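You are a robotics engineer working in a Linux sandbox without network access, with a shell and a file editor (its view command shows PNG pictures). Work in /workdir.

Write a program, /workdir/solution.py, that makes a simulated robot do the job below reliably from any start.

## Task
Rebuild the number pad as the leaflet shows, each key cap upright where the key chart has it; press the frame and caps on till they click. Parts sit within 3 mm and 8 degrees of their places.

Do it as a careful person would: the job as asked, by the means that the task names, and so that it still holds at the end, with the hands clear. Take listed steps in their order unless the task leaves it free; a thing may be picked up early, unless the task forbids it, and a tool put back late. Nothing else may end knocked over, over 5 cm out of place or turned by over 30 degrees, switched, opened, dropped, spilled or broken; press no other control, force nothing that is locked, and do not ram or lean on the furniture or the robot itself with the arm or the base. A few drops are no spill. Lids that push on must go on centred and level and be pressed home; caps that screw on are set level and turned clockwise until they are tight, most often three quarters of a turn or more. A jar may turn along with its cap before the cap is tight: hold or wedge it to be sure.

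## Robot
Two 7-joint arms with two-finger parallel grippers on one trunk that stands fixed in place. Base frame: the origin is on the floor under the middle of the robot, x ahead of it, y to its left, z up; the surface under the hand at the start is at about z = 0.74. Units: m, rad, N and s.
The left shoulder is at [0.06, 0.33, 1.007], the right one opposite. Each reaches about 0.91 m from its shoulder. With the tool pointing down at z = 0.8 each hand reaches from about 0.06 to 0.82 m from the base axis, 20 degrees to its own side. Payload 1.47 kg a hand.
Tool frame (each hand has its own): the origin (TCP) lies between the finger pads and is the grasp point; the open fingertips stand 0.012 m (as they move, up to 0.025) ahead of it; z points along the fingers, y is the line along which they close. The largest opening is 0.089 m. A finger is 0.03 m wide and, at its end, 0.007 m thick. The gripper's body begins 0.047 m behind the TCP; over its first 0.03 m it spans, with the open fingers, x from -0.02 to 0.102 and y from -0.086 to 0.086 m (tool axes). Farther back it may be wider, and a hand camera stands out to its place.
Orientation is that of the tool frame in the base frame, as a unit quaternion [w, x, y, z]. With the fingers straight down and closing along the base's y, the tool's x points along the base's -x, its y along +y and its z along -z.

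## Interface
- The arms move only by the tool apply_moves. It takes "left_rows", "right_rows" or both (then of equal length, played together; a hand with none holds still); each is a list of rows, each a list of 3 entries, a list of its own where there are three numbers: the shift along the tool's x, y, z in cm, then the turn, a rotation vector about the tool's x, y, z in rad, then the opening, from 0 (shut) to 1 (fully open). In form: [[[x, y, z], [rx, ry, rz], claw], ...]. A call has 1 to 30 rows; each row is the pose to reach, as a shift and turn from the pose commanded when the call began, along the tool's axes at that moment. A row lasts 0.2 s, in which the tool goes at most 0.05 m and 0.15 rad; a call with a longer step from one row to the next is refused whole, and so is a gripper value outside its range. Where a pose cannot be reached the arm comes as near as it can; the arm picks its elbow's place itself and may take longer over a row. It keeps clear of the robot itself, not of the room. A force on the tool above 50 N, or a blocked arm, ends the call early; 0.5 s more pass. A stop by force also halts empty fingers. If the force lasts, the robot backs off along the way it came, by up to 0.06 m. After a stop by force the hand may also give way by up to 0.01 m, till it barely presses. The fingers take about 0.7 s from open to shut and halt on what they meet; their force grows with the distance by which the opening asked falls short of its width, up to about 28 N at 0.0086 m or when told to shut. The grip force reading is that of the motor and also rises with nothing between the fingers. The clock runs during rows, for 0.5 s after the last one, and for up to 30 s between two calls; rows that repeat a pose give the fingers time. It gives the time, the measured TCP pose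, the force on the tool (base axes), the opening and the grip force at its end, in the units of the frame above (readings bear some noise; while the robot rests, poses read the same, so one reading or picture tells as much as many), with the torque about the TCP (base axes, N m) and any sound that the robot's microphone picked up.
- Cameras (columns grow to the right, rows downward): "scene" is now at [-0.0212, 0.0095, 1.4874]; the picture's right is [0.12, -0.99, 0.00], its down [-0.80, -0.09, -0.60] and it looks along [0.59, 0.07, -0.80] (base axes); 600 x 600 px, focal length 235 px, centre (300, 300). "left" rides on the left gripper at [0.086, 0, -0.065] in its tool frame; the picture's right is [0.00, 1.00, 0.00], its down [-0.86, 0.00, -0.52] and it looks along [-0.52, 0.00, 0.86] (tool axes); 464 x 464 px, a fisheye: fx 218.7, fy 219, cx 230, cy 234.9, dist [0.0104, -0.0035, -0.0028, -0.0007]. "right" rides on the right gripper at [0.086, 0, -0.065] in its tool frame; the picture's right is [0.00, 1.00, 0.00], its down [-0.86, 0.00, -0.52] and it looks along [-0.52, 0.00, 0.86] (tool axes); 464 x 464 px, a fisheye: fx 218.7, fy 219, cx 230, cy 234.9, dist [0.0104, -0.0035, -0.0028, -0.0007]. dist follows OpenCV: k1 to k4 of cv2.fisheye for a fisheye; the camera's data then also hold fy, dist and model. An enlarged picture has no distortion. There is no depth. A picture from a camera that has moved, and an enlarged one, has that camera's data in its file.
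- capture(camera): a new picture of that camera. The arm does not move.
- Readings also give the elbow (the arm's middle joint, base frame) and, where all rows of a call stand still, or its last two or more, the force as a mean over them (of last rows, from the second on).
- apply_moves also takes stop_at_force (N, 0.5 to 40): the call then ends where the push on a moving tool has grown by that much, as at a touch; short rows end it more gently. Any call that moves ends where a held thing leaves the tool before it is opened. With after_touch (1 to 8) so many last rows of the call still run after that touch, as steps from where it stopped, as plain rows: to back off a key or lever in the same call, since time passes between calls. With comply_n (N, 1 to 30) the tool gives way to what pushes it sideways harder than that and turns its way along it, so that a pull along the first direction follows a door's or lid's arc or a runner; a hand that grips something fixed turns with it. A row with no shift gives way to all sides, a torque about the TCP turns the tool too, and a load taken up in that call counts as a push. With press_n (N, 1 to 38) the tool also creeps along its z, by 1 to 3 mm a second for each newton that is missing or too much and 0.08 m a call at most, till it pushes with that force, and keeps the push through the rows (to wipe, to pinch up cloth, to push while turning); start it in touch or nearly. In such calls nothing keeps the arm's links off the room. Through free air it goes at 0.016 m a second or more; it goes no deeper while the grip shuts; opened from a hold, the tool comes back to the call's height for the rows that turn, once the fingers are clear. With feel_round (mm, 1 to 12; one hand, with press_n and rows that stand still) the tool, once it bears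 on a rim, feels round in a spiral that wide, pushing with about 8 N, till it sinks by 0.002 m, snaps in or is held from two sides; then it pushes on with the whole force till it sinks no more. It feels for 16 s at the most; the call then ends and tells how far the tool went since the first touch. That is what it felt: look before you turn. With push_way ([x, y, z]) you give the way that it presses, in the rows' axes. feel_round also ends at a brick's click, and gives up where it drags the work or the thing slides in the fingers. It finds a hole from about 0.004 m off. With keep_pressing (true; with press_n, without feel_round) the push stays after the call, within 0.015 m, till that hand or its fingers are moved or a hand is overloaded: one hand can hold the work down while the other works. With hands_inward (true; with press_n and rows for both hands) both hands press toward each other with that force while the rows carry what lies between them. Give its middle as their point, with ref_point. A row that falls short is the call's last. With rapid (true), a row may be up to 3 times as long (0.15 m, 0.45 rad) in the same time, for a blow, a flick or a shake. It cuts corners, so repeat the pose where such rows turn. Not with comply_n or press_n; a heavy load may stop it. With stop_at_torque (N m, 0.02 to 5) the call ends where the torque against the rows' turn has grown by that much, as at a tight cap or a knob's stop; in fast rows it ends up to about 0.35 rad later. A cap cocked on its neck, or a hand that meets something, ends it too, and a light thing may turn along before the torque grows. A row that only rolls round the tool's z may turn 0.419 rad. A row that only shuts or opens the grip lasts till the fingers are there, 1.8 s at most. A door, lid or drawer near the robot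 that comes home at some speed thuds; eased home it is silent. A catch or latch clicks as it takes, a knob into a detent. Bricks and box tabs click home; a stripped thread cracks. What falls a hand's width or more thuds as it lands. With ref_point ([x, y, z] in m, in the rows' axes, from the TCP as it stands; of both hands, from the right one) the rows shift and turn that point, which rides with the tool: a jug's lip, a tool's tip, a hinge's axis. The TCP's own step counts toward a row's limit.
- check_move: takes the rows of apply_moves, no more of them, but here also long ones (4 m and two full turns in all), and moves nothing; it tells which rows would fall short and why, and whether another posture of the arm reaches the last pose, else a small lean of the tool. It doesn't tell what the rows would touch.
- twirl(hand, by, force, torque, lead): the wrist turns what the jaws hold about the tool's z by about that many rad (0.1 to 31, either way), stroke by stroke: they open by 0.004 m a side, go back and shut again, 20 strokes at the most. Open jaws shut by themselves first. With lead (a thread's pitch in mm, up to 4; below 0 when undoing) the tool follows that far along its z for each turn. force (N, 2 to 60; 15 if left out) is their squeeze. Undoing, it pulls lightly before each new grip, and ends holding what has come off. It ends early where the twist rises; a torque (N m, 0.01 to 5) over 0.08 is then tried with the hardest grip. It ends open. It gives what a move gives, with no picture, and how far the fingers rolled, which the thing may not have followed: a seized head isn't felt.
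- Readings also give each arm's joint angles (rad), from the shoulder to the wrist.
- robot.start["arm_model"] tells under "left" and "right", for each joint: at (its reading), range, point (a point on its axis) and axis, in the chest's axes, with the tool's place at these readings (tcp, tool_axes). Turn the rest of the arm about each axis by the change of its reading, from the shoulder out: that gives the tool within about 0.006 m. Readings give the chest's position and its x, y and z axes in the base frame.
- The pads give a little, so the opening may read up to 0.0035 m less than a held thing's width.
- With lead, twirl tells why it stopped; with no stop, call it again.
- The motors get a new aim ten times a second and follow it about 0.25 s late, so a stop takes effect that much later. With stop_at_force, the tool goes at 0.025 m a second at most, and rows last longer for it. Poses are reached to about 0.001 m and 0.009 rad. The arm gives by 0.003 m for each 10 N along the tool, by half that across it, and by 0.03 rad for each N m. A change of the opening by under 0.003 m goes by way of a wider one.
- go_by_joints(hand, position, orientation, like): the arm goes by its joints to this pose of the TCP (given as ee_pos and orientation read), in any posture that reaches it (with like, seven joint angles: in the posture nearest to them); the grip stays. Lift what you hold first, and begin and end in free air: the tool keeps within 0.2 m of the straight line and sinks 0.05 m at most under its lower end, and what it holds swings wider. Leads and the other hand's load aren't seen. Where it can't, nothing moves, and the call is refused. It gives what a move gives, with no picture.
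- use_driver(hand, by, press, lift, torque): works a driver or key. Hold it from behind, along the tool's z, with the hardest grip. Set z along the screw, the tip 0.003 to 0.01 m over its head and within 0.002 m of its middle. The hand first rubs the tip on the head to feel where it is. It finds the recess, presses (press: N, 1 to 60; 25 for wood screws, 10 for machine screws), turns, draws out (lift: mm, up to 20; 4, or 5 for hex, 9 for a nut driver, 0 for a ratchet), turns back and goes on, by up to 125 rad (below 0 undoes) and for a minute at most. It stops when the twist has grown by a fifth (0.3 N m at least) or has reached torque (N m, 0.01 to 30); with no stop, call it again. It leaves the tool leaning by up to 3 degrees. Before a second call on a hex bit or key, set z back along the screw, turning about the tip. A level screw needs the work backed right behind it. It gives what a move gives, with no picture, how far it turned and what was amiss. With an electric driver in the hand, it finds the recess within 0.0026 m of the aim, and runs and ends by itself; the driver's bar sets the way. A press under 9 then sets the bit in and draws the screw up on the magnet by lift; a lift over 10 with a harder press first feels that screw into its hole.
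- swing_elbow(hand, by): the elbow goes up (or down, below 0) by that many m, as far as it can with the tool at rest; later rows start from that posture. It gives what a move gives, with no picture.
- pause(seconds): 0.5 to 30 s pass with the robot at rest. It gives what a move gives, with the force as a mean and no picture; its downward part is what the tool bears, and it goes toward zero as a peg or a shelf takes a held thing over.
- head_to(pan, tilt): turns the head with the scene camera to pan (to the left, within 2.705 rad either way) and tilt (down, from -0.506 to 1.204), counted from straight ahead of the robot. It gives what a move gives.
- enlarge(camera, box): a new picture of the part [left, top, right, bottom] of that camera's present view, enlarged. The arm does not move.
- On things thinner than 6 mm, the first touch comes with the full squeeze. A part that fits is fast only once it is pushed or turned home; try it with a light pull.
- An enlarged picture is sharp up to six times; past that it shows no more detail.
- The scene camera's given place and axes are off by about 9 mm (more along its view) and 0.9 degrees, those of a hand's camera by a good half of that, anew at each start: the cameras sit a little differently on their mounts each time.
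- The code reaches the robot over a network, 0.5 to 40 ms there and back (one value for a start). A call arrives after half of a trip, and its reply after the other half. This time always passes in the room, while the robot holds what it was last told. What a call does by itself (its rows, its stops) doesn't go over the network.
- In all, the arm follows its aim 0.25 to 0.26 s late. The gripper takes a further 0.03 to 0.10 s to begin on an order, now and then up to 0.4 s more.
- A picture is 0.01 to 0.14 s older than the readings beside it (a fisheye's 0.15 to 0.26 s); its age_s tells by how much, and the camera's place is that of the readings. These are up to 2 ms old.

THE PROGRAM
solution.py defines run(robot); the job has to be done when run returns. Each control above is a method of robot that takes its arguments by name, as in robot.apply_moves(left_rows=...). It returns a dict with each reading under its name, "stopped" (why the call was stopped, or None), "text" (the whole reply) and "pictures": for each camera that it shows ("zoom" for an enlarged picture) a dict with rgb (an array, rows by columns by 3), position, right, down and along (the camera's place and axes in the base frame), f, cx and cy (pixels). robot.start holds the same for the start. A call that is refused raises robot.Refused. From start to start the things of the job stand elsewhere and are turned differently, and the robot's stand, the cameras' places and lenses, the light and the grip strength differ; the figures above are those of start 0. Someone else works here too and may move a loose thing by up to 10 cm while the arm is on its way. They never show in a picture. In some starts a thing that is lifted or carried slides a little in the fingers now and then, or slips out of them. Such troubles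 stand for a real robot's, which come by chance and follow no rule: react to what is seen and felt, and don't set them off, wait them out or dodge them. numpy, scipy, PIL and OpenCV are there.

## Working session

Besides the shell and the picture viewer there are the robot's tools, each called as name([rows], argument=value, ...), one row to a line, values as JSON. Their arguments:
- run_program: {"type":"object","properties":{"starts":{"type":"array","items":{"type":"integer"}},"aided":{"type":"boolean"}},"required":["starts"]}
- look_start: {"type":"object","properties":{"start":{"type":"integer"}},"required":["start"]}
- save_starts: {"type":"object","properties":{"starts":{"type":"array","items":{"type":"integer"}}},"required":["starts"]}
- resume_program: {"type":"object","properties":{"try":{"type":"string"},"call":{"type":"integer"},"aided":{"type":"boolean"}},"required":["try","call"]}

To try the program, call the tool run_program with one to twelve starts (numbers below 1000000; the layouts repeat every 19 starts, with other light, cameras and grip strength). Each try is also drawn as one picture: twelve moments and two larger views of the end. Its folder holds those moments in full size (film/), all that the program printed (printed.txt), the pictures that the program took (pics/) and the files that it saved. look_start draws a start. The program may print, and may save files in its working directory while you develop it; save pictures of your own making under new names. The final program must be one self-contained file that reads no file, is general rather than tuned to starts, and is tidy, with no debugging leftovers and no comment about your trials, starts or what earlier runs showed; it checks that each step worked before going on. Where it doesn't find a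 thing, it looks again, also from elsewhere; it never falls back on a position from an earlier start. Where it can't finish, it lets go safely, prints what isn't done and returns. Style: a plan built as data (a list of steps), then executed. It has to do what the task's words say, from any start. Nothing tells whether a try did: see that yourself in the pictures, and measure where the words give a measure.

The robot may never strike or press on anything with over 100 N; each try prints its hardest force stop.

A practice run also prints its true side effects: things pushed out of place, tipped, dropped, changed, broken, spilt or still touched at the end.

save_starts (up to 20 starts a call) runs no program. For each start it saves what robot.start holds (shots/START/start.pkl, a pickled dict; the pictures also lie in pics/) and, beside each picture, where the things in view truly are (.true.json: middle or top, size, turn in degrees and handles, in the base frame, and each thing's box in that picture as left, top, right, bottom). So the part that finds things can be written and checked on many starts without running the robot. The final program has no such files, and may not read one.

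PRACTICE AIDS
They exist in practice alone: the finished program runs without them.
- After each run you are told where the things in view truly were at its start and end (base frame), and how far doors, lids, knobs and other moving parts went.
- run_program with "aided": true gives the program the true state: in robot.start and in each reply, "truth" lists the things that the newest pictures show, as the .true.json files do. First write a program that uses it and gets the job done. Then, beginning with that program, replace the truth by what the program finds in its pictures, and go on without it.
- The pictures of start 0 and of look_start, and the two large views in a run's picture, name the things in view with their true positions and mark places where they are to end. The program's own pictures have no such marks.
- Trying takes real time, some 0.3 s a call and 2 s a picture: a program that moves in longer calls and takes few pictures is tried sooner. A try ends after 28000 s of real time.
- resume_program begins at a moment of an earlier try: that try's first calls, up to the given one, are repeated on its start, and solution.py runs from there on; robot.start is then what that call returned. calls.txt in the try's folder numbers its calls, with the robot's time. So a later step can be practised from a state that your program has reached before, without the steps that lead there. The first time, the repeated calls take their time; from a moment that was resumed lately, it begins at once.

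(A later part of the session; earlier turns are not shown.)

```bash
cd /workdir && ls runs/037_start95 runs/037_start95/pics | head -150 | tr '\n' ' '; echo; grep -n -E "enlarge|capture" runs/037_start95/calls.txt | cut -c1-160 | tail -75; cat dev/dbg.py
```

```text
runs/037_start95: calls.txt film film.png pics printed.txt solution.py  runs/037_start95/pics: 000_left.json 000_left.png 000_right.json 000_right.png 000_scene.json 000_scene.png 010_zoom.json 010_zoom.png 011_zoom.json 011_zoom.png 016_zoom.json 016_zoom.png 024_zoom.json 024_zoom.png 062_zoom.json 062_zoom.png 066_zoom.json 066_zoom.png 069_zoom.json 069_zoom.png 073_zoom.json 073_zoom.png 076_zoom.json 076_zoom.png 090_zoom.json 090_zoom.png 094_zoom.json 094_zoom.png 097_zoom.json 097_zoom.png 100_zoom.json 100_zoom.png 104_zoom.json 104_zoom.png 116_zoom.json 116_zoom.png 117_zoom.json 117_zoom.png 118_zoom.json 118_zoom.png 119_zoom.json 119_zoom.png 120_zoom.json 120_zoom.png 121_zoom.json 121_zoom.png 122_zoom.json 122_zoom.png 123_zoom.json 123_zoom.png 125_zoom.json 125_zoom.png 126_zoom.json 126_zoom.png 127_zoom.json 127_zoom.png 128_zoom.json 128_zoom.png 129_zoom.json 129_zoom.png 131_zoom.json 131_zoom.png 132_zoom.json 132_zoom.png 137_zoom.json 137_zoom.png 138_zoom.json 138_zoom.png 139_zoom.json 139_zoom.png 140_zoom.json 140_zoom.png 142_zoom.json 142_zoom.png 143_zoom.json 143_zoom.png 144_zoom.json 144_zoom.png 151_zoom.json 151_zoom.png 157_zoom.json 157_zoom.png 160_zoom.json 160_zoom.png 173_zoom.json 173_zoom.png 177_zoom.json 177_zoom.png 192_zoom.json 192_zoom.png 193_zoom.json 193_zoom.png 196_zoom.json 196_zoom.png 197_zoom.json 197_zoom.png 201_zoom.json 201_zoom.png 217_zoom.json 217_zoom.png 220_zoom.json 220_zoom.png 233_zoom.json 233_zoom.png 234_zoom.json 234_zoom.png 243_zoom.json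 243_zoom.png 269_zoom.json 269_zoom.png 280_zoom.json 280_zoom.png 283_zoom.json 283_zoom.png 299_zoom.json 299_zoom.png 304_zoom.json 304_zoom.png 320_zoom.json 320_zoom.png 323_zoom.json 323_zoom.png 339_zoom.json 339_zoom.png 343_zoom.json 343_zoom.png 358_zoom.json 358_zoom.png 366_zoom.json 366_zoom.png 367_zoom.json 367_zoom.png 368_zoom.json 368_zoom.png 369_zoom.json 369_zoom.png 370_zoom.json 370_zoom.png 371_zoom.json 371_zoom.png 373_zoom.json 
527:527 767.6 s enlarge
528:528 769.4 s enlarge
529:529 771.1 s enlarge
530:530 781.0 s enlarge
531:531 783.9 s enlarge
535:535 793.4 s enlarge
536:536 793.5 s enlarge
537:537 795.7 s enlarge
538:538 797.4 s enlarge
539:539 799.3 s enlarge
540:540 801.9 s enlarge
541:541 803.4 s enlarge
547:547 814.5 s enlarge
552:552 822.4 s enlarge
556:556 828.4 s enlarge
560:560 832.5 s enlarge
564:564 836.7 s enlarge
568:568 840.8 s enlarge
574:574 864.0 s enlarge
575:575 864.5 s enlarge
576:576 864.7 s enlarge
577:577 866.6 s enlarge
578:578 868.1 s enlarge
579:579 869.8 s enlarge
580:580 871.5 s enlarge
581:581 873.2 s enlarge
582:582 875.0 s enlarge
583:583 876.5 s enlarge
584:584 886.7 s enlarge
585:585 892.1 s enlarge
589:589 898.0 s enlarge
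590:590 898.1 s enlarge
591:591 900.4 s enlarge
592:592 902.2 s enlarge
593:593 903.9 s enlarge
594:594 907.6 s enlarge
595:595 909.8 s enlarge
601:601 919.6 s enlarge
606:606 927.3 s enlarge
610:610 933.3 s enlarge
614:614 937.4 s enlarge
618:618 941.7 s enlarge
622:622 945.8 s enlarge
628:628 964.2 s enlarge
629:629 964.8 s enlarge
630:630 965.0 s enlarge
631:631 966.4 s enlarge
632:632 967.9 s enlarge
633:633 969.5 s enlarge
634:634 970.8 s enlarge
635:635 972.0 s enlarge
636:636 973.6 s enlarge
637:637 975.4 s enlarge
638:638 977.3 s enlarge
639:639 983.2 s enlarge
640:640 985.7 s enlarge
644:644 995.0 s enlarge
645:645 995.1 s enlarge
646:646 996.8 s enlarge
647:647 998.5 s enlarge
648:648 1000.3 s enlarge
649:649 1003.8 s enlarge
650:650 1005.5 s enlarge
651:651 1007.0 s enlarge
652:652 1008.5 s enlarge
658:658 1018.1 s enlarge
663:663 1025.9 s enlarge
667:667 1032.3 s enlarge
671:671 1036.5 s enlarge
675:675 1040.7 s enlarge
679:679 1044.8 s enlarge
686:686 1068.9 s enlarge
690:690 1073.0 s enlarge
694:694 1077.3 s enlarge
698:698 1081.4 s enlarge


# ---- development wrappers
import pickle,time,traceback,builtins
np.set_printoptions(precision=1,suppress=True,linewidth=200)
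TRACE=open('trace.txt','w') if 'runs' in __import__('os').getcwd() or __import__('os').getcwd()!='/workdir' else None
T0=time.time(); CLOCK=[0,0]; DUMP=[]
def log(*a): open('log.txt','a').write(f'{CLOCK[0]:6.1f} #{CLOCK[1]} '+' '.join(map(str,a))+'\n')
def print(*a): log('PRINT',*a); builtins.print(*a)
def six(M): return np.r_[M[:3,3]*1000,np.degrees(turn_of(M))]
class Spy:
    def __init__(s,r): s.r=r; s.start=r.start; s.Refused=r.Refused
    def __getattr__(s,n):
        def call(**k):
            CLOCK[1]+=1; o=getattr(s.r,n)(**k); CLOCK[0]=o.get('time',CLOCK[0])
            if o.get('truth'): t=o['truth']; TRUTH[0]=t['things'] if isinstance(t,dict) else t
            TRACE.write(f'#{CLOCK[1]} {n} '+str({a:(b if not a.endswith('rows') else (len(b),np.round(b[-1][0],2).tolist(),np.round(b[-1][1],3).tolist(),round(b[-1][2],3))) for a,b in k.items() if a not in('like','box','orientation')})+' -> '+' | '.join(l for l in o['text'].splitlines() if not any(w in l for w in('elbow','chest','head pan','picture')))+'\n'); TRACE.flush()
            h=[l for l in o['text'].splitlines() if l.startswith('heard')]
            if o.get('stopped') or h: log('   ',n,'STOP' if o.get('stopped') else '',str(o.get('stopped') or '')[:110],h)
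            return o
        return call
def spy(cls,name,after=None,before=None):
    f=getattr(cls,name)
    def g(*a,**k):
        if before: before(*a,**k)
        r=f(*a,**k)
        if after: after(r,*a,**k)
        return r
    setattr(cls,name,g)
def dumpview(v): return dict(side=v.hand.side,gap=v.gap,rgb=v.rgb.astype(np.uint8),focus=v.focus,centre=v.centre,reading=v.reading,level=v.hand.level,mount=v.hand.mount,call=CLOCK[1])
_fit=fit; LAST=[None]
def fit(view,shape,guess,reach,freedom=ON_BENCH,screens=()):
    r=_fit(view,shape,guess,reach,freedom,screens); LAST[0]=(r[1],six(inv(guess)@r[0]),view.grain(guess)*1000); return r
_rec=recognise
def recognise(view,shapes,guess,*a,**k):
    m=_rec(view,shapes,guess,*a,**k); log('    rec',list(shapes)[:2],guess[:2,3]*1000,m and (m.name,round(float(m.score),2),six(inv(guess)@m.place)),'grain %.2f'%(view.grain(guess)*1000)); return m
_mf=mount_from
def mount_from(h,*a):
    r=_mf(h,*a); log('    mount',h.side,six(inv(h.given_mount)@r[0]),'miss %.2f'%(r[2]*1000)); return r
JOB=[None]
def photo(v,h,pts,**k):
    j=JOB[0]; DUMP.append(dict(dumpview(v),who=[f.name for f in traceback.extract_stack() if f.name in vars(Job) ][-3:],points=pts,places=dict(j.bench.places),wanted=list(j.wanted),fitted=list(j.fitted),truth=TRUTH[0],held=j.carried and j.carried[0],grip=h.grip))
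spy(Hand,'photograph',after=photo)
spy(Job,'__init__',after=lambda r,j,*a:JOB.__setitem__(0,j))
spy(Job,'check_pad',after=lambda r,j,h,n:log('  pad share %.2f'%LAST[0][0],LAST[0][1],'grain %.2f'%LAST[0][2]))
spy(Job,'check_grip',after=lambda r,j,h:log('  grip share %.2f'%LAST[0][0],six(j.carried[1].tool@h.grip),'gap %.1f'%(h.gap*1000)))
spy(Job,'sits_home',after=lambda r,j,h,n:log('  home',n,r,LAST[0] and ('%.2f'%LAST[0][0],LAST[0][1])))
spy(Job,'pick_up',before=lambda j,n,p,*a:log('PICK',n,p.hand.side,'cost %.1f rank %.1f'%(p.cost,p.grip.rank),'final' if p.grip.final else 'stage',j.bench.places[n][:2,3]*1000),after=lambda r,j,n,p,*a:log('  picked',r,'gap %.1f'%(p.hand.gap*1000)))
spy(Job,'set_down',before=lambda j,h,s,*a:log('  set down',s[:2,3]*1000))
spy(Job,'insert',after=lambda r,j,h,n:log('  inserted',n,six(inv(j.seat(n))@h.tool@h.grip)))
spy(Job,'press',after=lambda r,j,n,f:log('  pressed',n,f,j.clicks_owing()))
spy(Hand,'feel_round',after=lambda r,h,f:log('  felt round'))
spy(Job,'feel_bench',after=lambda r,j:log('levels',[round(float(h.level),4) for h in j.hands.values()]))
spy(Job,'recover',before=lambda j:log('RECOVER'))
TRUTH=[None]
def against(name,P):
    t=TRUTH[0]
    if not t: return ''
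    c=mapped(P,SHAPES[name].middle)+UP*0.74; x=min((x for x in t if name not in KEYS or x['name']=='key cap'),key=lambda x:norm(x['centre']-c))
    return f"err {(c-x['centre'])*1000} true tilt {x.get('tilt')}"
def tilt(P): return 'tilt %.0f'%np.degrees(np.arccos(np.clip(P[2,2],-1,1)))
def on_pad(j,n,P): return mapped(inv(j.bench.places['case'])@P,SHAPES[n].middle)*1000
spy(Job,'look_round',after=lambda r,j,n,f,reg:log('  LOOK',n,len(r[1]),'views size',np.ptp(reg,axis=0)[:2]*1000,'score %.2f'%r[0].score,on_pad(j,n,r[0].place),tilt(r[0].place),against(n,r[0].place)))
spy(Job,'sight',after=lambda r,j,n:log('  SIGHT',n,r))
spy(Job,'pinch',before=lambda j,n,r:log('  PINCH',n,r.hand.side,'cost %.1f open %.0f lean %.2f lay %.2f'%(r.pinch.cost,r.pinch.opening*1000,np.arcsin(r.pinch.tool[2,0]),np.arcsin(r.pinch.lay[2,0])),'then',tilt(r.pinch.lay@inv(r.pinch.tool)@j.bench.places[n]),'spot',r.spot[:2,3]*1000))
spy(Job,'take_stock',after=lambda r,j:log('  STOCK missing',r,'odd',[np.round(o[:2]*1000).tolist() for o in j.bench.oddities][:8]))
spy(Hand,'align',after=lambda r,h,g,*a,**k:norm((h.tool-g)[:3,3])>0.8*MM and log('    align off',(h.tool-g)[:3,3]*1000))
CKPT=[]
def checkpoint(j,where):
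    held=[(s,j.carried[0],h.grip) for s,h in j.hands.items() if h.held]
    c=dict(call=CLOCK[1],where=where,places=dict(j.bench.places),wanted=list(j.wanted),fitted=list(getattr(j,'fitted',[n for n in PARTS if n not in j.wanted])),seen_free=j.bench.seen_free,clutter=j.bench.clutter,hands={s:dict(mount=h.mount,level=h.level) for s,h in j.hands.items()},held=held[0] if held else None)
    if not CKPT:
        c['start']=dict(j.robot.start,pictures={k:dict(p,rgb=np.zeros((464,1))) for k,p in j.robot.start['pictures'].items()})
    CKPT.append(c)
for _n in ('fetch','recover','insert','press','calibrate','pick_up','secure','pinch'): spy(Job,_n,before=lambda j,*a,_n=_n,**k:checkpoint(j,(_n,*[x for x in a if isinstance(x,str)])))
def finish():
    DUMP[:]=[d for d in DUMP if d["who"][-1:]!=["scan"]]
    log('END real %.0f'%(time.time()-T0)); pickle.dump(DUMP,open('views.pkl','wb')); pickle.dump(CKPT,open('ckpt.pkl','wb'))
_run=run
def run(robot):
    try: _run(Spy(robot))
    finally: finish()
```

```bash
cd /workdir && sed -n 350,430p runs/037_start95/calls.txt | cut -c1-60 | tr '\n' ';'; echo; cat dev/p5b.py; ls dev
```

```text
350 451.0 s enlarge;351 454.0 s go_by_joints;352 456.2 s go_by_joints;353 457.9 s go_by_joints;354 458.9 s pause;355 458.9 s enlarge;356 460.2 s pause;357 461.2 s pause;358 463.7 s go_by_joints;359 464.4 s apply_moves;360 465.4 s pause;361 465.4 s enlarge;362 466.1 s enlarge;363 466.2 s enlarge;364 467.8 s enlarge;365 469.3 s enlarge;366 471.0 s enlarge;367 472.9 s enlarge;368 474.6 s enlarge;369 476.6 s enlarge;370 478.5 s enlarge;371 484.7 s enlarge;372 488.2 s go_by_joints;373 488.9 s apply_moves;374 489.9 s pause;375 489.9 s enlarge;376 490.0 s enlarge;377 491.7 s enlarge;378 493.5 s enlarge;379 495.4 s enlarge;380 499.2 s enlarge;381 501.4 s enlarge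;382 505.5 s go_by_joints;383 508.3 s go_by_joints;384 510.8 s go_by_joints;385 511.4 s apply_moves;386 512.5 s pause;387 512.5 s enlarge;388 515.4 s go_by_joints;389 517.6 s go_by_joints;390 519.1 s go_by_joints;391 520.1 s pause;392 520.1 s enlarge;393 524.8 s go_by_joints;394 525.5 s apply_moves;395 526.5 s pause;396 526.5 s enlarge;397 528.9 s go_by_joints;398 529.6 s apply_moves;399 530.6 s pause;400 530.6 s enlarge;401 533.1 s go_by_joints;402 533.9 s apply_moves;403 534.9 s pause;404 534.9 s enlarge;405 537.2 s go_by_joints;406 537.9 s apply_moves;407 538.9 s pause;408 539.0 s enlarge;409 556.8 s pause;410 557.8 s pause;411 559.4 s go_by_joints;412 560.1 s apply_moves;413 561.1 s pause;414 561.1 s enlarge;415 561.8 s enlarge;416 562.0 s enlarge;417 564.0 s enlarge;418 565.9 s enlarge;419 567.7 s enlarge;420 569.6 s enlarge;421 571.5 s enlarge;422 573.4 s enlarge;423 575.6 s enlarge;424 581.6 s go_by_joints;425 582.3 s apply_moves;426 583.3 s pause;427 583.3 s enlarge;428 583.4 s enlarge;429 585.0 s enlarge;430 586.7 s enlarge;


# ------------------------------------------------------------------------------------ fallen parts

GRID = 0.5 * MM
TINTS = np.array([[1 / 3, 1 / 3, 1 / 3], [-1, 1, 0], [0, 1, -1]])  # brightness and two hues, from log colours
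QUARTER_TURNS = Rotation.create_group("O").as_matrix()


class Terrain:
    """Height and colour of the parts round a point, as seen from straight above."""

    def __init__(self, bench, middle, besides):
        size = 1000
        self.corner = middle[:2] - size * GRID / 2
        pieces = [(mapped(place, corners(block)), colour) for name, place in bench.places.items() if name != besides
                  for block, colour in bench.shapes[name].boxes]
        self.colours = [MAT, *sorted({colour for _, colour in pieces})]
        mapping = np.c_[np.eye(2) * CELL, CORNER[:2] - self.corner] / GRID
        foreign = cv2.warpAffine(bench.clutter.astype(np.uint8), mapping, (size, size), flags=cv2.INTER_NEAREST)
        self.heights, self.labels = foreign * np.float32(MM), foreign * np.uint8(len(self.colours))
        for points, colour in sorted(pieces, key=lambda piece: piece[0][:, 2].max()):
            outline = cv2.convexHull(np.round((points[:, :2] - self.corner) / GRID * 16).astype(np.int32))
            cv2.fillConvexPoly(self.heights, outline, points[:, 2].max(), shift=4)
            cv2.fillConvexPoly(self.labels, outline, self.colours.index(colour), shift=4)
        self.cores, self.hulls = ndimage.minimum_filter(self.heights, 5), ndimage.maximum_filter(self.heights, 5)

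    def lift(self, points, layer):
        """How much higher each set of points has to be to rest on the layer."""
        cells = np.clip((points[..., :2] - self.corner) / GRID + 0.5, 0, len(layer) - 1).astype(int)
        return (layer[cells[..., 1], cells[..., 0]] - points[..., 2]).max(-1)

    def seen_in(self, view):
        """For each pixel of the view: the height and the label of what it should show, and whether that is flat."""
        layers = np.dstack([self.labels, self.hulls - self.cores < MM]).astype(np.uint8)
        heights, shown = np.zeros(view.rgb.shape[:2]), np.zeros((*view.rgb.shape[:2], 2), np.uint8)
        for level in np.arange(0, self.heights.max() + MM / 2, MM):
            mapping = view.projection(pose((*self.corner, level), np.eye(3) * GRID))[:, [0, 1, 3]]
            beyond = 0 if level else len(self.colours)  # what lies outside the terrain counts as foreign
            cut = cv2.warpPerspective(layers * (self.heights > level - MM / 2)[..., None], mapping, heights.shape[::-1],
                                      flags=cv2.INTER_NEAREST, borderValue=beyond)
            hit = cut[..., 0] > 0
            heights[hit], shown[hit] = level, cut[hit]
        for points in view.fingers():
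            cv2.fillConvexPoly(heights, cv2.convexHull(view.pixels(points).astype(np.int32)), np.inf)
        return heights, shown[..., 0], shown[..., 1] > 0


def tints(colours):
    return np.log(np.maximum(colours, 0) + 20.0) @ TINTS.T


def resemblance(seen, colour):
    """From 0 to 1: how well the tints pass for that colour, in light, shade or glare, or lit only by the mat."""
    shades = np.vstack([np.outer(np.geomspace(0.2, 1.15, 12), colour), np.add.outer([30, 60], np.multiply(colour, 0.8)),
                        np.outer([0.3, 0.4, 0.5, 0.65], colour) * (MAT / np.mean(MAT)) ** 0.6])
    misses = [(((seen - tint) / [0.15, *[0.04 + 0.15 * norm(tint[1:])] * 2]) ** 2).sum(-1) for tint in tints(shades)]
    return np.exp(-np.min(misses, axis=0) / 2)


def evidence(view, terrain, colour):
    """For each pixel: the height of what it should show, and from -1 to 1 whether it shows this colour instead."""
    heights, labels, flat = terrain.seen_in(view)
    seen = tints(cv2.GaussianBlur(view.rgb, (0, 0), 0.7))
    plain = [np.isfinite(heights) & (labels == label) & (flat | (label == 0)) for label in range(len(terrain.colours))]
    seen -= np.median(np.vstack([seen[where] - tints(np.array(other)) for where, other in zip(plain, terrain.colours)
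                                 if other in (MAT, CREAM)]), axis=0)  # the colour of the light
    unprinted = ndimage.grey_closing(seen[..., 0], int(2.5 * MM / view.grain(view.tool @ pose(UP * 0.1))) | 1)
    usual = (labels == len(terrain.colours)) * 1.0
    for label, other in enumerate(terrain.colours):
        where = ndimage.maximum_filter(labels == label, 3)
        fits = resemblance(seen[where], other)
        if plain[label].sum() > 100:
            level = np.percentile(seen[plain[label], 0], 70)
            if other == colour:  # among its own kind a cap shows by its shaded sides
                fits *= ~flat[where] | (unprinted[where] > level - 0.3)
            elif max(other) < 80:
                fits *= seen[where, 0] < level + 0.15
        usual[where] = np.maximum(usual[where], fits)
    odds = np.clip(np.log((resemblance(seen, colour) + 0.03) / (usual * 1.1 + 0.05)) / 2, -1, 1)
    odds[labels == len(terrain.colours)] = odds[[0, -1]] = odds[:, [0, -1]] = 0
    return heights, odds


@lru_cache
def facets(name):
    """Points strewn over a part, counted from its middle; their outward normals; and the area of them all."""
    shape, random = SHAPES[name], np.random.default_rng(0)
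    solids = [corners(block) for block, colour in shape.boxes if colour == shape.colour]
    hulls = [spatial.ConvexHull(points - shape.middle) for points in ([np.vstack(solids)] if shape.legend else solids)]
    triangles = np.vstack([hull.points[hull.simplices] for hull in hulls])
    areas = norm(np.cross(triangles[:, 1] - triangles[:, 0], triangles[:, 2] - triangles[:, 0]), axis=1) / 2
    chosen = random.choice(len(areas), 4000, p=areas / areas.sum())
    points = (random.dirichlet([1, 1, 1], 4000)[..., None] * triangles[chosen]).sum(1)
    return points, np.vstack([hull.equations[:, :3] for hull in hulls])[chosen], areas.sum()


def locate(views, terrain, name, frame, region, random):
    """The pose in which the part, resting on the terrain within a box in that frame, best explains the views.

    Many poses are tried and varied at random. The score is the share of the part's picture that speaks for it.
    """
    shape, (points, normals, _) = SHAPES[name], facets(name)
    maps = [evidence(view, terrain, shape.colour) for view in views]

    def rested(middles, axes, count):
        spread, facing = (vectors[:count] @ axes.transpose(0, 2, 1) for vectors in (points, normals))
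        middles[:, 2] += terrain.lift(spread + middles[:, None], terrain.cores)
        spread += middles[:, None]
        scores = 0
        for view, (heights, odds) in zip(views, maps):
            columns, rows = np.clip(view.pixels(spread) + 0.5, 0, np.subtract(odds.shape[::-1], 1)).astype(int).T
            shown = np.maximum(facing @ unit(view.camera[:3, 3] - middles)[..., None], 0)[..., 0].T
            scores += (shown * odds[rows, columns] * (spread[..., 2].T > heights[rows, columns])).mean(0)
        return scores * 4 / len(views)

    def bred(count, flips, askew, nudge):
        middles = mapped(frame, random.uniform(*region, (count, 3)))
        axes = Rotation.from_rotvec(random.normal(0, askew, (count, 3))).as_matrix() @ random.choice(flips, count)
        axes = Rotation.from_rotvec(np.outer(random.uniform(0, 2 * np.pi, count), UP)).as_matrix() @ axes
        scores = rested(middles, axes, 100)
        for keep, step in zip(np.geomspace(200, 6, 36).astype(int), np.geomspace(4 * MM, 0.4 * MM, 36)):
            best = np.argsort(-scores)[:keep]
            middles, axes = (np.repeat(values[best], 12, axis=0) for values in (middles, axes))
            varied = (np.arange(12 * keep) % 12 > 0)[:, None] * random.uniform(0.2, 1.2, (12 * keep, 1)) * step
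            middles += varied * random.normal(size=middles.shape)
            twists = varied * random.normal(size=middles.shape) * nudge / shape.size.max()
            axes = Rotation.from_rotvec(twists).as_matrix() @ axes
            axes[11::12] = axes[11::12] @ random.choice(flips, keep)
            scores = rested(middles, axes, 24000 // keep)
            best = scores.reshape(keep, 12).argmax(1) + 12 * np.arange(keep)
            middles, axes, scores = middles[best], axes[best], scores[best]
        best = scores.argmax()
        return Match(scores[best], name, pose(middles[best], axes[best]) @ pose(-shape.middle))

    if name not in KEYS:
        return bred(30000, [np.eye(3)], [0.1, 0.1, 0], 2)
    anyhow, on_a_face = bred(8000, QUARTER_TURNS, 9, 2), bred(8000, QUARTER_TURNS, 0, [0.2, 0.2, 2])
    return max(anyhow, on_a_face, key=lambda match: match.score)


Pinch = namedtuple("Pinch", "cost tool opening lay")  # lay: the tool's pose over the spot where the cap is laid down
LAYING = np.array([DOWN @ turn(0, lean, 0) for lean in np.arange(-0.5, 1.06, 0.05)])


@lru_cache
def swept(width, opening):
    """Points on the hand and on all that its fingers pass in closing, and how far each has to stay above things."""
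    tip = tip_length(width * MM) / MM
    fingers = skin([box(30, opening + 2 * thick, tip - last, tip - first)
                    for first, last, thick in ((0, 3, 7), (3, 6, 9), (6, 9, 11), (9, 42, 14))], 3 * MM, 40)
    body = gripper_skin(opening * MM)
    body = body[body[:, 2] < -0.018]
    return np.vstack([fingers, body]), np.outer(np.repeat([MM, 9 * MM], [len(fingers), len(body)]), UP)


def laying(name, held, points, margins):
    """The cost and the tool's pose of the best way to lay down a cap that is held so: low, and nearly upright."""
    shape, ups = SHAPES[name], LAYING[:, 2]
    middle, outline = mapped(held, shape.middle), mapped(held, np.vstack([corners(block) for block in shape.blocks]))
    heights = ups @ middle - np.minimum((outline @ ups.T).min(0), (points @ ups.T - margins[:, 2:]).min(0) - MM)
    tilts = np.arccos(np.clip(ups @ held[:3, 2], -1, 1))
    costs = np.interp(tilts, [0, 0.5, 0.95, 1.9, 2.4], [0, 0.7, 4, 4.5, 8]) + heights / (4 * MM) + np.abs(ups[:, 0])
    best = costs.argmin()
    return costs[best], pose(UP * heights[best] - LAYING[best] @ middle, LAYING[best])


def pinches(name, place, terrain):
    """The ways to pinch a cap that lies anyhow, and to lay it down nearer to upright."""
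    (points, normals, area), middle = facets(name), mapped(place, SHAPES[name].middle)
    points, normals = (vectors[:1000] @ place[:3, :3].T for vectors in (points, normals))
    level_axis = place[:, np.abs(place[2, :3]).argmin()]
    for yaw, lean in itertools.product(heading(level_axis) + np.radians(range(0, 360, 15)), np.arange(-0.5, 0.8, 0.25)):
        axes = turn(0, 0, yaw) @ DOWN @ turn(0, lean, 0)
        across, facing = points @ axes[:, 1], normals @ axes
        width = int(np.ptp(across) / MM)
        tip = tip_length(width * MM)
        # Faces that are askew to the pads give less hold, least of all where they slope toward the hand.
        holds = np.exp(-(facing[:, 0] / 0.6) ** 2 - (facing[:, 2] / np.where(facing[:, 2] < 0, 0.45, 0.6)) ** 2)
        for shift, play in itertools.product(np.arange(-12, 13, 3) * MM, (10, 5)):
            tool = pose(middle + axes @ [0, (across.min() + across.max()) / 2, -tip] + turn(0, 0, yaw)[:, 0] * shift,
                        axes)
            hand, margins = swept(width, width + play)
            tool = raised(tool, max(terrain.lift(mapped(tool, hand) - margins, terrain.hulls), -8 * MM))
            local = mapped(inv(tool), points + middle)
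            inside = (np.abs(local[:, 0]) < 14 * MM) & (local[:, 2] < tip - 0.5 * MM)
            hold = min(holds[inside & (side * facing[:, 1] > 0.5)].sum() for side in (-1, 1)) * area / len(points)
            if hold > 5 * MM ** 2:
                cost, lay = laying(name, inv(tool) @ place, hand, margins)
                yield Pinch(cost + 150 * MM ** 2 / hold + abs(lean) + (play < 10), tool, (width + play) * MM, lay)
base.py
chaos.py
dbg.py
e_drop.py
e_rec.py
ed.py
keys.pkl
legends.txt
looks.py
mkres.py
mounts.pkl
off.py
p1.py
p2.py
p3.py
p4.py
p5.py
p5b.py
p6.py
p7.py
resume.py
st.py
t_collect.py
tr.py
vw.py
worlds.pkl
```

```bash
cd /workdir && cat dev/p1.py dev/p2.py
```

```text
"""Rebuilds the number pad: switch board onto the case, frame on top, then the thirteen key caps.

Everything is found with the hand cameras. Poses are 4 x 4 matrices in the base frame, lowered so
that the bench top is z = 0. A part's own frame has its origin under its middle and y toward NUM.
"""
import itertools
from collections import Counter, namedtuple
from functools import lru_cache

import cv2
import numpy as np
from numpy.linalg import inv, norm
from scipy import ndimage, optimize, spatial
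from scipy.spatial.transform import Rotation

MM = 0.001
UP = np.array([0.0, 0.0, 1.0])
DOWN = np.diag([-1.0, 1.0, -1.0])  # tool axes with the fingers straight down


class Trouble(Exception):
    """A step did not come out as it should have."""


# ---------------------------------------------------------------------------------------- geometry

def pose(place=(0, 0, 0), axes=None):
    matrix = np.eye(4)
    matrix[:3, 3] = place
    if axes is not None:
        matrix[:3, :3] = axes
    return matrix


def turn(*vector):
    return cv2.Rodrigues(np.array(vector, float))[0]


def turn_of(matrix):
    return Rotation.from_matrix(matrix[:3, :3]).as_rotvec()


def lying(x, y, yaw, z=0.0):
    return pose((x, y, z), turn(0, 0, yaw))


def raised(matrix, by):
    return pose(UP * by) @ matrix


def backed(tool, height):
    """The tool drawn back along its fingers till it stands that much higher."""
    return tool @ pose(UP * height / tool[2, 2])


def mapped(matrix, points):
    return points @ matrix[:3, :3].T + matrix[:3, 3]


def heading(vector):
    return np.arctan2(vector[1], vector[0])


def wrap(angle):
    return (angle + np.pi) % (2 * np.pi) - np.pi


def unit(vectors):
    return vectors / (norm(vectors, axis=-1, keepdims=True) + 1e-12)


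def apart(one, other):
    """Distance and angle between two poses."""
    between = inv(one) @ other
    return norm(between[:3, 3]), norm(turn_of(between))


def tool_at(x, y, z, lean_x, lean_y, yaw):
    """The tool pointing down, rolled by yaw and then leaned about the base's x and y."""
    return pose((x, y, z), turn(lean_x, lean_y, 0) @ turn(0, 0, yaw) @ DOWN)


def tool_numbers(tool):
    """The inverse of tool_at."""
    axis = np.cross(-UP, tool[:3, 2])
    lean = unit(axis) * np.arctan2(norm(axis), -tool[2, 2])
    return np.r_[tool[:3, 3], lean[:2], heading(-turn(*-lean) @ tool[:3, 0])]


def tool_way(start, goal, step, swing=0.12):
    """Poses along the straight way to the goal, no farther apart than step and swing."""
    first = tool_numbers(start)
    change = tool_numbers(goal) - first
    change[5] = wrap(change[5])
    count = int(max(norm(change[:3]) / step, norm(change[3:]) / swing)) + 1
    return [tool_at(*first + change * (i + 1) / count) for i in range(count)]


def box(width, length, bottom, top, x=0.0, y=0.0):
    """Lower and upper corner of a box whose measures are given in mm."""
    return np.array([[x - width / 2, y - length / 2, bottom], [x + width / 2, y + length / 2, top]]) * MM


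def widened(block, by):
    return block + np.outer([-by, by], [1, 1, 0])


def corners(block):
    return np.array(list(itertools.product(*block.T)))


def skin(blocks, pitch=5 * MM, most=7):
    """Points spread over the faces of the boxes; on large boxes they are up to 12 mm apart."""
    points = []
    for low, high in blocks:
        counts = np.clip((high - low) // pitch + 2, 2, np.maximum(most, (high - low) // (12 * MM))).astype(int)
        grid = np.stack(np.meshgrid(*map(np.linspace, low, high, counts)), -1).reshape(-1, 3)
        points.append(grid[((grid == low) | (grid == high)).any(1)])
    return np.vstack(points)


def distance_to(points, frame, block):
    """How near the points come to a box that stands in that frame."""
    local = mapped(inv(frame), points)
    return norm(local - np.clip(local, *block), axis=1).min()


def hidden(points, eye, frame, blocks):
    """Which points the boxes, standing in that frame, hide from the eye."""
    start = mapped(inv(frame), eye)
    way = (mapped(inv(frame), points) - start)[:, None, None] + 1e-9
    cuts = (np.array(blocks) - start) / way
    enters, leaves = cuts.min(2).max(2), cuts.max(2).min(2)
    return ((enters < leaves) & (enters > 0) & (enters < 1 - 1.2 * MM / norm(way[:, 0], axis=2))).any(1)


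# ------------------------------------------------------------------------------------------ shapes

MAT, CREAM, BROWN, STEEL = (114, 153, 139), (220, 218, 195), (112, 80, 64), (170, 170, 170)
SLATE, BLACK, WHITE = (72, 72, 78), (35, 35, 35), (235, 235, 228)

LEGENDS = {  # outlines in tenths of a mm: x y x y ..., with a slash between rings
    "7": "-14 -34 -15 -23 -10 -6 12 33 8 35 -26 36 -27 45 -25 47 26 46 26 33 6 -1 -1 -32",
    "8": "-3 12 6 13 11 20 10 32 2 37 -7 35 -12 27 -10 17/-5 -26 7 -24 12 -16 12 -4 3 3 -8 2 -14 -7 -13 -18/-3 -35"
         " -22 -28 -27 -21 -29 -12 -25 -1 -15 8 -25 20 -24 35 -15 43 0 46 15 43 24 34 24 19 14 8 24 -2 27 -14 24 "
         "-23 18 -30",
    "9": "-2 3 6 5 13 15 10 29 1 36 -11 31 -14 20 -11 10/-4 -35 -19 -30 -26 -19 -17 -16 -6 -24 2 -24 10 -16 13 -2 "
         "9 0 -4 -6 -16 -3 -24 5 -27 22 -25 32 -19 40 1 46 13 43 21 35 26 22 27 3 23 -17 18 -26 8 -33/26 -55 23 "
         "-57 -26 -56 -28 -51 -24 -48 21 -49",
    "4": "-16 -7 6 -5 6 29 0 25 -17 -1/10 -35 7 -32 5 -19 -29 -17 -31 -8 2 43 6 46 17 47 21 42 20 -3 24 -7 30 -8 "
         "32 -14 30 -17 22 -19 19 -34",
    "5": "-18 -31 -26 -23 -28 -16 -18 -14 -9 -22 2 -24 10 -18 13 -6 9 3 2 7 -16 2 -26 4 -23 45 22 46 24 41 21 36 "
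         "-9 36 -12 18 -10 16 -1 18 12 17 22 10 28 -5 24 -22 16 -30 7 -34 -5 -35",
    "6": "-1 -25 7 -23 13 -10 10 1 1 6 -8 3 -13 -5 -10 -18/0 -35 -13 -32 -22 -23 -26 -12 -28 8 -25 24 -18 37 -9 44"
         " 4 46 18 41 24 30 13 28 6 35 -3 35 -11 27 -14 12 -11 10 3 16 14 14 25 3 27 -11 19 -29/27 -54 23 -58 -25 "
         "-57 -28 -52 -23 -48 24 -49",
    "1": "26 -35 -26 -33 -25 -25 -10 -25 -6 -20 -5 30 -10 32 -22 25 -26 26 -24 34 -6 46 5 46 9 44 8 -21 12 -25 27 "
         "-26",
    "2": "23 -35 -29 -33 -26 -18 5 12 11 21 9 30 1 35 -8 34 -15 25 -26 26 -23 37 -14 44 9 45 19 40 24 33 25 20 21 "
         "11 -11 -19 -7 -23 23 -24 26 -27",
    "3": "-8 -34 -21 -29 -29 -14 -17 -12 -4 -24 3 -23 10 -19 12 -13 10 -5 4 0 -8 2 -9 9 7 15 11 28 6 34 0 36 -8 34"
         " -16 26 -25 27 -27 31 -16 43 4 46 18 41 24 33 24 19 12 7 24 -4 26 -17 22 -26 14 -32",
    "0": "-2 -25 8 -18 12 3 10 29 1 36 -10 31 -14 15 -13 -14 -8 -23/-4 -35 -15 -31 -23 -22 -27 -9 -28 11 -21 37 "
         "-12 44 0 46 14 42 21 34 25 20 26 0 22 -18 16 -28 6 -34",
    "+": "-4 -25 -8 -21 -9 2 -34 5 -36 16 -32 19 -10 20 -7 45 4 47 8 43 8 21 33 18 35 7 32 4 9 3 7 -21 5 -24",
    "DEL": "-41 -7 -33 -6 -27 2 -29 13 -38 18 -45 14 -45 -4/52 -13 26 -12 27 24 34 22 35 -5 52 -7 54 -10/-11 -13 -12"
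           " 23 17 24 16 19 -3 16 -1 9 14 9 16 4 -1 2 -4 -4 0 -7 17 -8 18 -13/-52 -13 -52 23 -36 25 -24 20 -18 7 -23"
           " -8 -31 -13",
    "ENTER": "113 11 117 8 135 8 141 14 141 21 134 27 115 27/-6 -27 -9 24 -13 27 -27 28 -29 35 -25 38 25 37 26 28 11 "
             "27 7 24 6 -24 3 -28/-38 -26 -54 -26 -78 14 -81 -25 -85 -28 -92 -26 -92 37 -76 36 -51 -4 -49 35 -45 38 "
             "-38 37/101 -27 98 -23 99 36 138 37 150 32 155 23 156 15 144 -3 156 -27 144 -27 128 -4 117 -3 112 -6 111 "
             "-26/86 -27 35 -26 36 37 76 38 86 36 86 30 82 27 49 25 51 12 81 10 84 3 80 0 52 0 48 -4 48 -12 53 -17 85 "
             "-18 88 -21/-105 -27 -156 -26 -156 37 -109 38 -105 36 -108 28 -142 26 -141 12 -112 11 -107 6 -111 1 -139 "
             "0 -143 -3 -143 -12 -139 -17 -105 -18 -103 -21",
}


class Shape:
    """What a part looks like: coloured boxes, the outlines that show clearly, and a printed legend.

    Pictures are compared with it in the plane at the height face, within its window.
    """

    def __init__(self, face, window, boxes, outlines, holes=(), legend="", ink=BLACK):
        self.face, self.window = face * MM, np.array(window) * MM
        self.boxes, self.outlines, self.holes, self.ink = boxes, outlines, holes, ink
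        self.legend = [np.array(ring.split(), float).reshape(-1, 2) * 0.1 * MM for ring in legend.split("/") if ring]
        self.blocks = np.array([block for block, _ in boxes if block[1, 2] > block[0, 2]])
        self.bounds = np.array([self.blocks[:, 0].min(0), self.blocks[:, 1].max(0)])
        self.size = self.bounds[1] - self.bounds[0]
        self.middle, self.colour = self.bounds.mean(0), boxes[0][1]
        self.skin = skin([self.bounds])

    def carrying(self, other, offset):
        """This shape with another one standing on it."""
        return Shape(max(self.face, other.face + offset[2] if not other.legend else 0) / MM, self.window / MM,
                     self.boxes + [(block + offset, colour) for block, colour in other.boxes],
                     self.outlines + [block + offset for block in other.outlines],
                     [*self.holes, *(block + offset for block in other.holes)])

    def edges(self, eye):
        """Points on the edges that stand out when seen from there, and the level direction across each."""
        points, across = [], []
        for (low, high), outward in [(block, 1) for block in self.outlines] + [(block, -1) for block in self.holes]:
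            for axis, side in itertools.product((0, 1), (-1, 1)):
                normal, along = np.eye(3)[axis] * side, np.eye(3)[1 - axis]
                middle = (low + high + normal * (high - low)) / 2
                middle[2] = low[2] if outward * normal @ (eye - middle) > 0 else high[2]
                half = max(0.33 * (high - low) @ along, (high - low) @ along / 2 - 7 * MM)
                spots = np.linspace(-half, half, int(np.clip(half / 2 / MM, 10 if self.legend else 3, 24)))
                points += list(middle + np.outer(spots, along))
                across += [normal] * len(spots)
        return np.array(points), np.array(across)

    def drawn(self, eye, scale):
        """The window as it would look from there, in pixels of that size."""
        size = np.round(self.window / scale).astype(int)
        picture = np.full((3 * size[1], 3 * size[0], 3), MAT, np.uint8)

        def pixels(points):
            flat = eye + (points - eye) * (self.face - eye[2]) / (points[:, 2:] - eye[2])
            return np.round(3 * (flat[:, :2] / scale + size / 2) - 0.5).astype(np.int32)

        for block, colour in sorted(self.boxes[-1:] if self.legend else self.boxes, key=lambda item: item[0][1, 2]):
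            outline = pixels(corners(block))
            cv2.fillConvexPoly(picture, cv2.convexHull(outline), np.multiply(colour, 0.7).tolist())
            cv2.fillConvexPoly(picture, cv2.convexHull(outline[1::2].copy()), colour)
        if self.legend:
            cv2.fillPoly(picture, [pixels(np.insert(ring, 2, self.face, 1)) for ring in self.legend], self.ink)
        return cv2.GaussianBlur(cv2.resize(picture, size, interpolation=cv2.INTER_AREA).astype(np.float32), (0, 0), 0.7)


def cap_shape(key, colour=CREAM, ink=BLACK, width=18):
    steps = [box(width - 3.9 * part, 18 - 3.9 * part, 0, 4.5 + 8.5 * part) for part in np.linspace(0, 1, 4)]
    return Shape(13, (width - 5, 13), [(step, colour) for step in steps], [steps[0], box(width - 3.9, 14.1, 13, 13)],
                 legend=LEGENDS[key], ink=ink)


CHART = [["7", "8", "9"], ["4", "5", "6"], ["1", "2", "3"], ["0", "+", "DEL"], ["ENTER"]]
KEYS = [key for keys in CHART for key in keys]
STEMS = {key: (19.6 * (column - (len(keys) - 1) / 2), 58.3 - 29.64 * row)
         for row, keys in enumerate(CHART) for column, key in enumerate(keys)}
PLATE = box(52.1, 136.2, 17.7, 17.7, y=-2.1)
LABEL = box(45.9, 13.9, 25, 25, y=81)
COLLARS = [box(7.6, 6.5, 11.5, 11.5, *stem) for stem in STEMS.values()]

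SHAPES = {
    "case": Shape(17.7, (96, 198), [(box(86, 188, 0, 17.6), BROWN), (PLATE, STEEL),
                                    (box(27, 5, 17.7, 17.7, y=-84.6), (175, 155, 130))],
                  [box(85.4, 187, 0, 17.2), PLATE]),
    "board": Shape(8, (69, 170), [(box(59, 160, 0, 5.2), SLATE), *((collar, WHITE) for collar in COLLARS),
                                  *((box(14, 14, 5.2, 11, *stem), BLACK) for stem in STEMS.values()),
                                  *((box(4.4, 4.4, 11, 18, *stem), CREAM) for stem in STEMS.values())],
                   [box(58.6, 159.5, 0, 5.2), *COLLARS]),
    "frame": Shape(12.8, (96, 198),
                   [(box(12.2, 188.2, 0, 12.8, x=-37), CREAM), (box(12.2, 188.2, 0, 12.8, x=37), CREAM),
                    (box(62, 23.2, 0, 12.8, y=-82.5), CREAM), (box(62, 25.1, 0, 12.8, y=81.55), CREAM),
                    (box(54, 23, 12.8, 24.9, y=81), CREAM), (LABEL, (140, 115, 100))],
                   [box(86.2, 188.2, 0, 12.8), LABEL], [box(61.8, 139.9, 0, 12.8, y=-0.95)]),
    **{key: cap_shape(key) for key in "7894561230"},
    "+": cap_shape("+", (120, 122, 132), WHITE),
    "DEL": cap_shape("DEL", (190, 45, 48), WHITE),
    "ENTER": cap_shape("ENTER", (230, 125, 50), WHITE, width=57),
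}
SEATS = {"board": np.array([0, 0, 18]) * MM, "frame": np.array([0, 0, 18]) * MM,
         **{key: np.array([*stem, 31]) * MM for key, stem in STEMS.items()}}


@lru_cache
def pad_with(names):
    """The case with these parts fitted to it."""
    return pad_with(names[:-1]).carrying(SHAPES[names[-1]], SEATS[names[-1]]) if names else SHAPES["case"]
```

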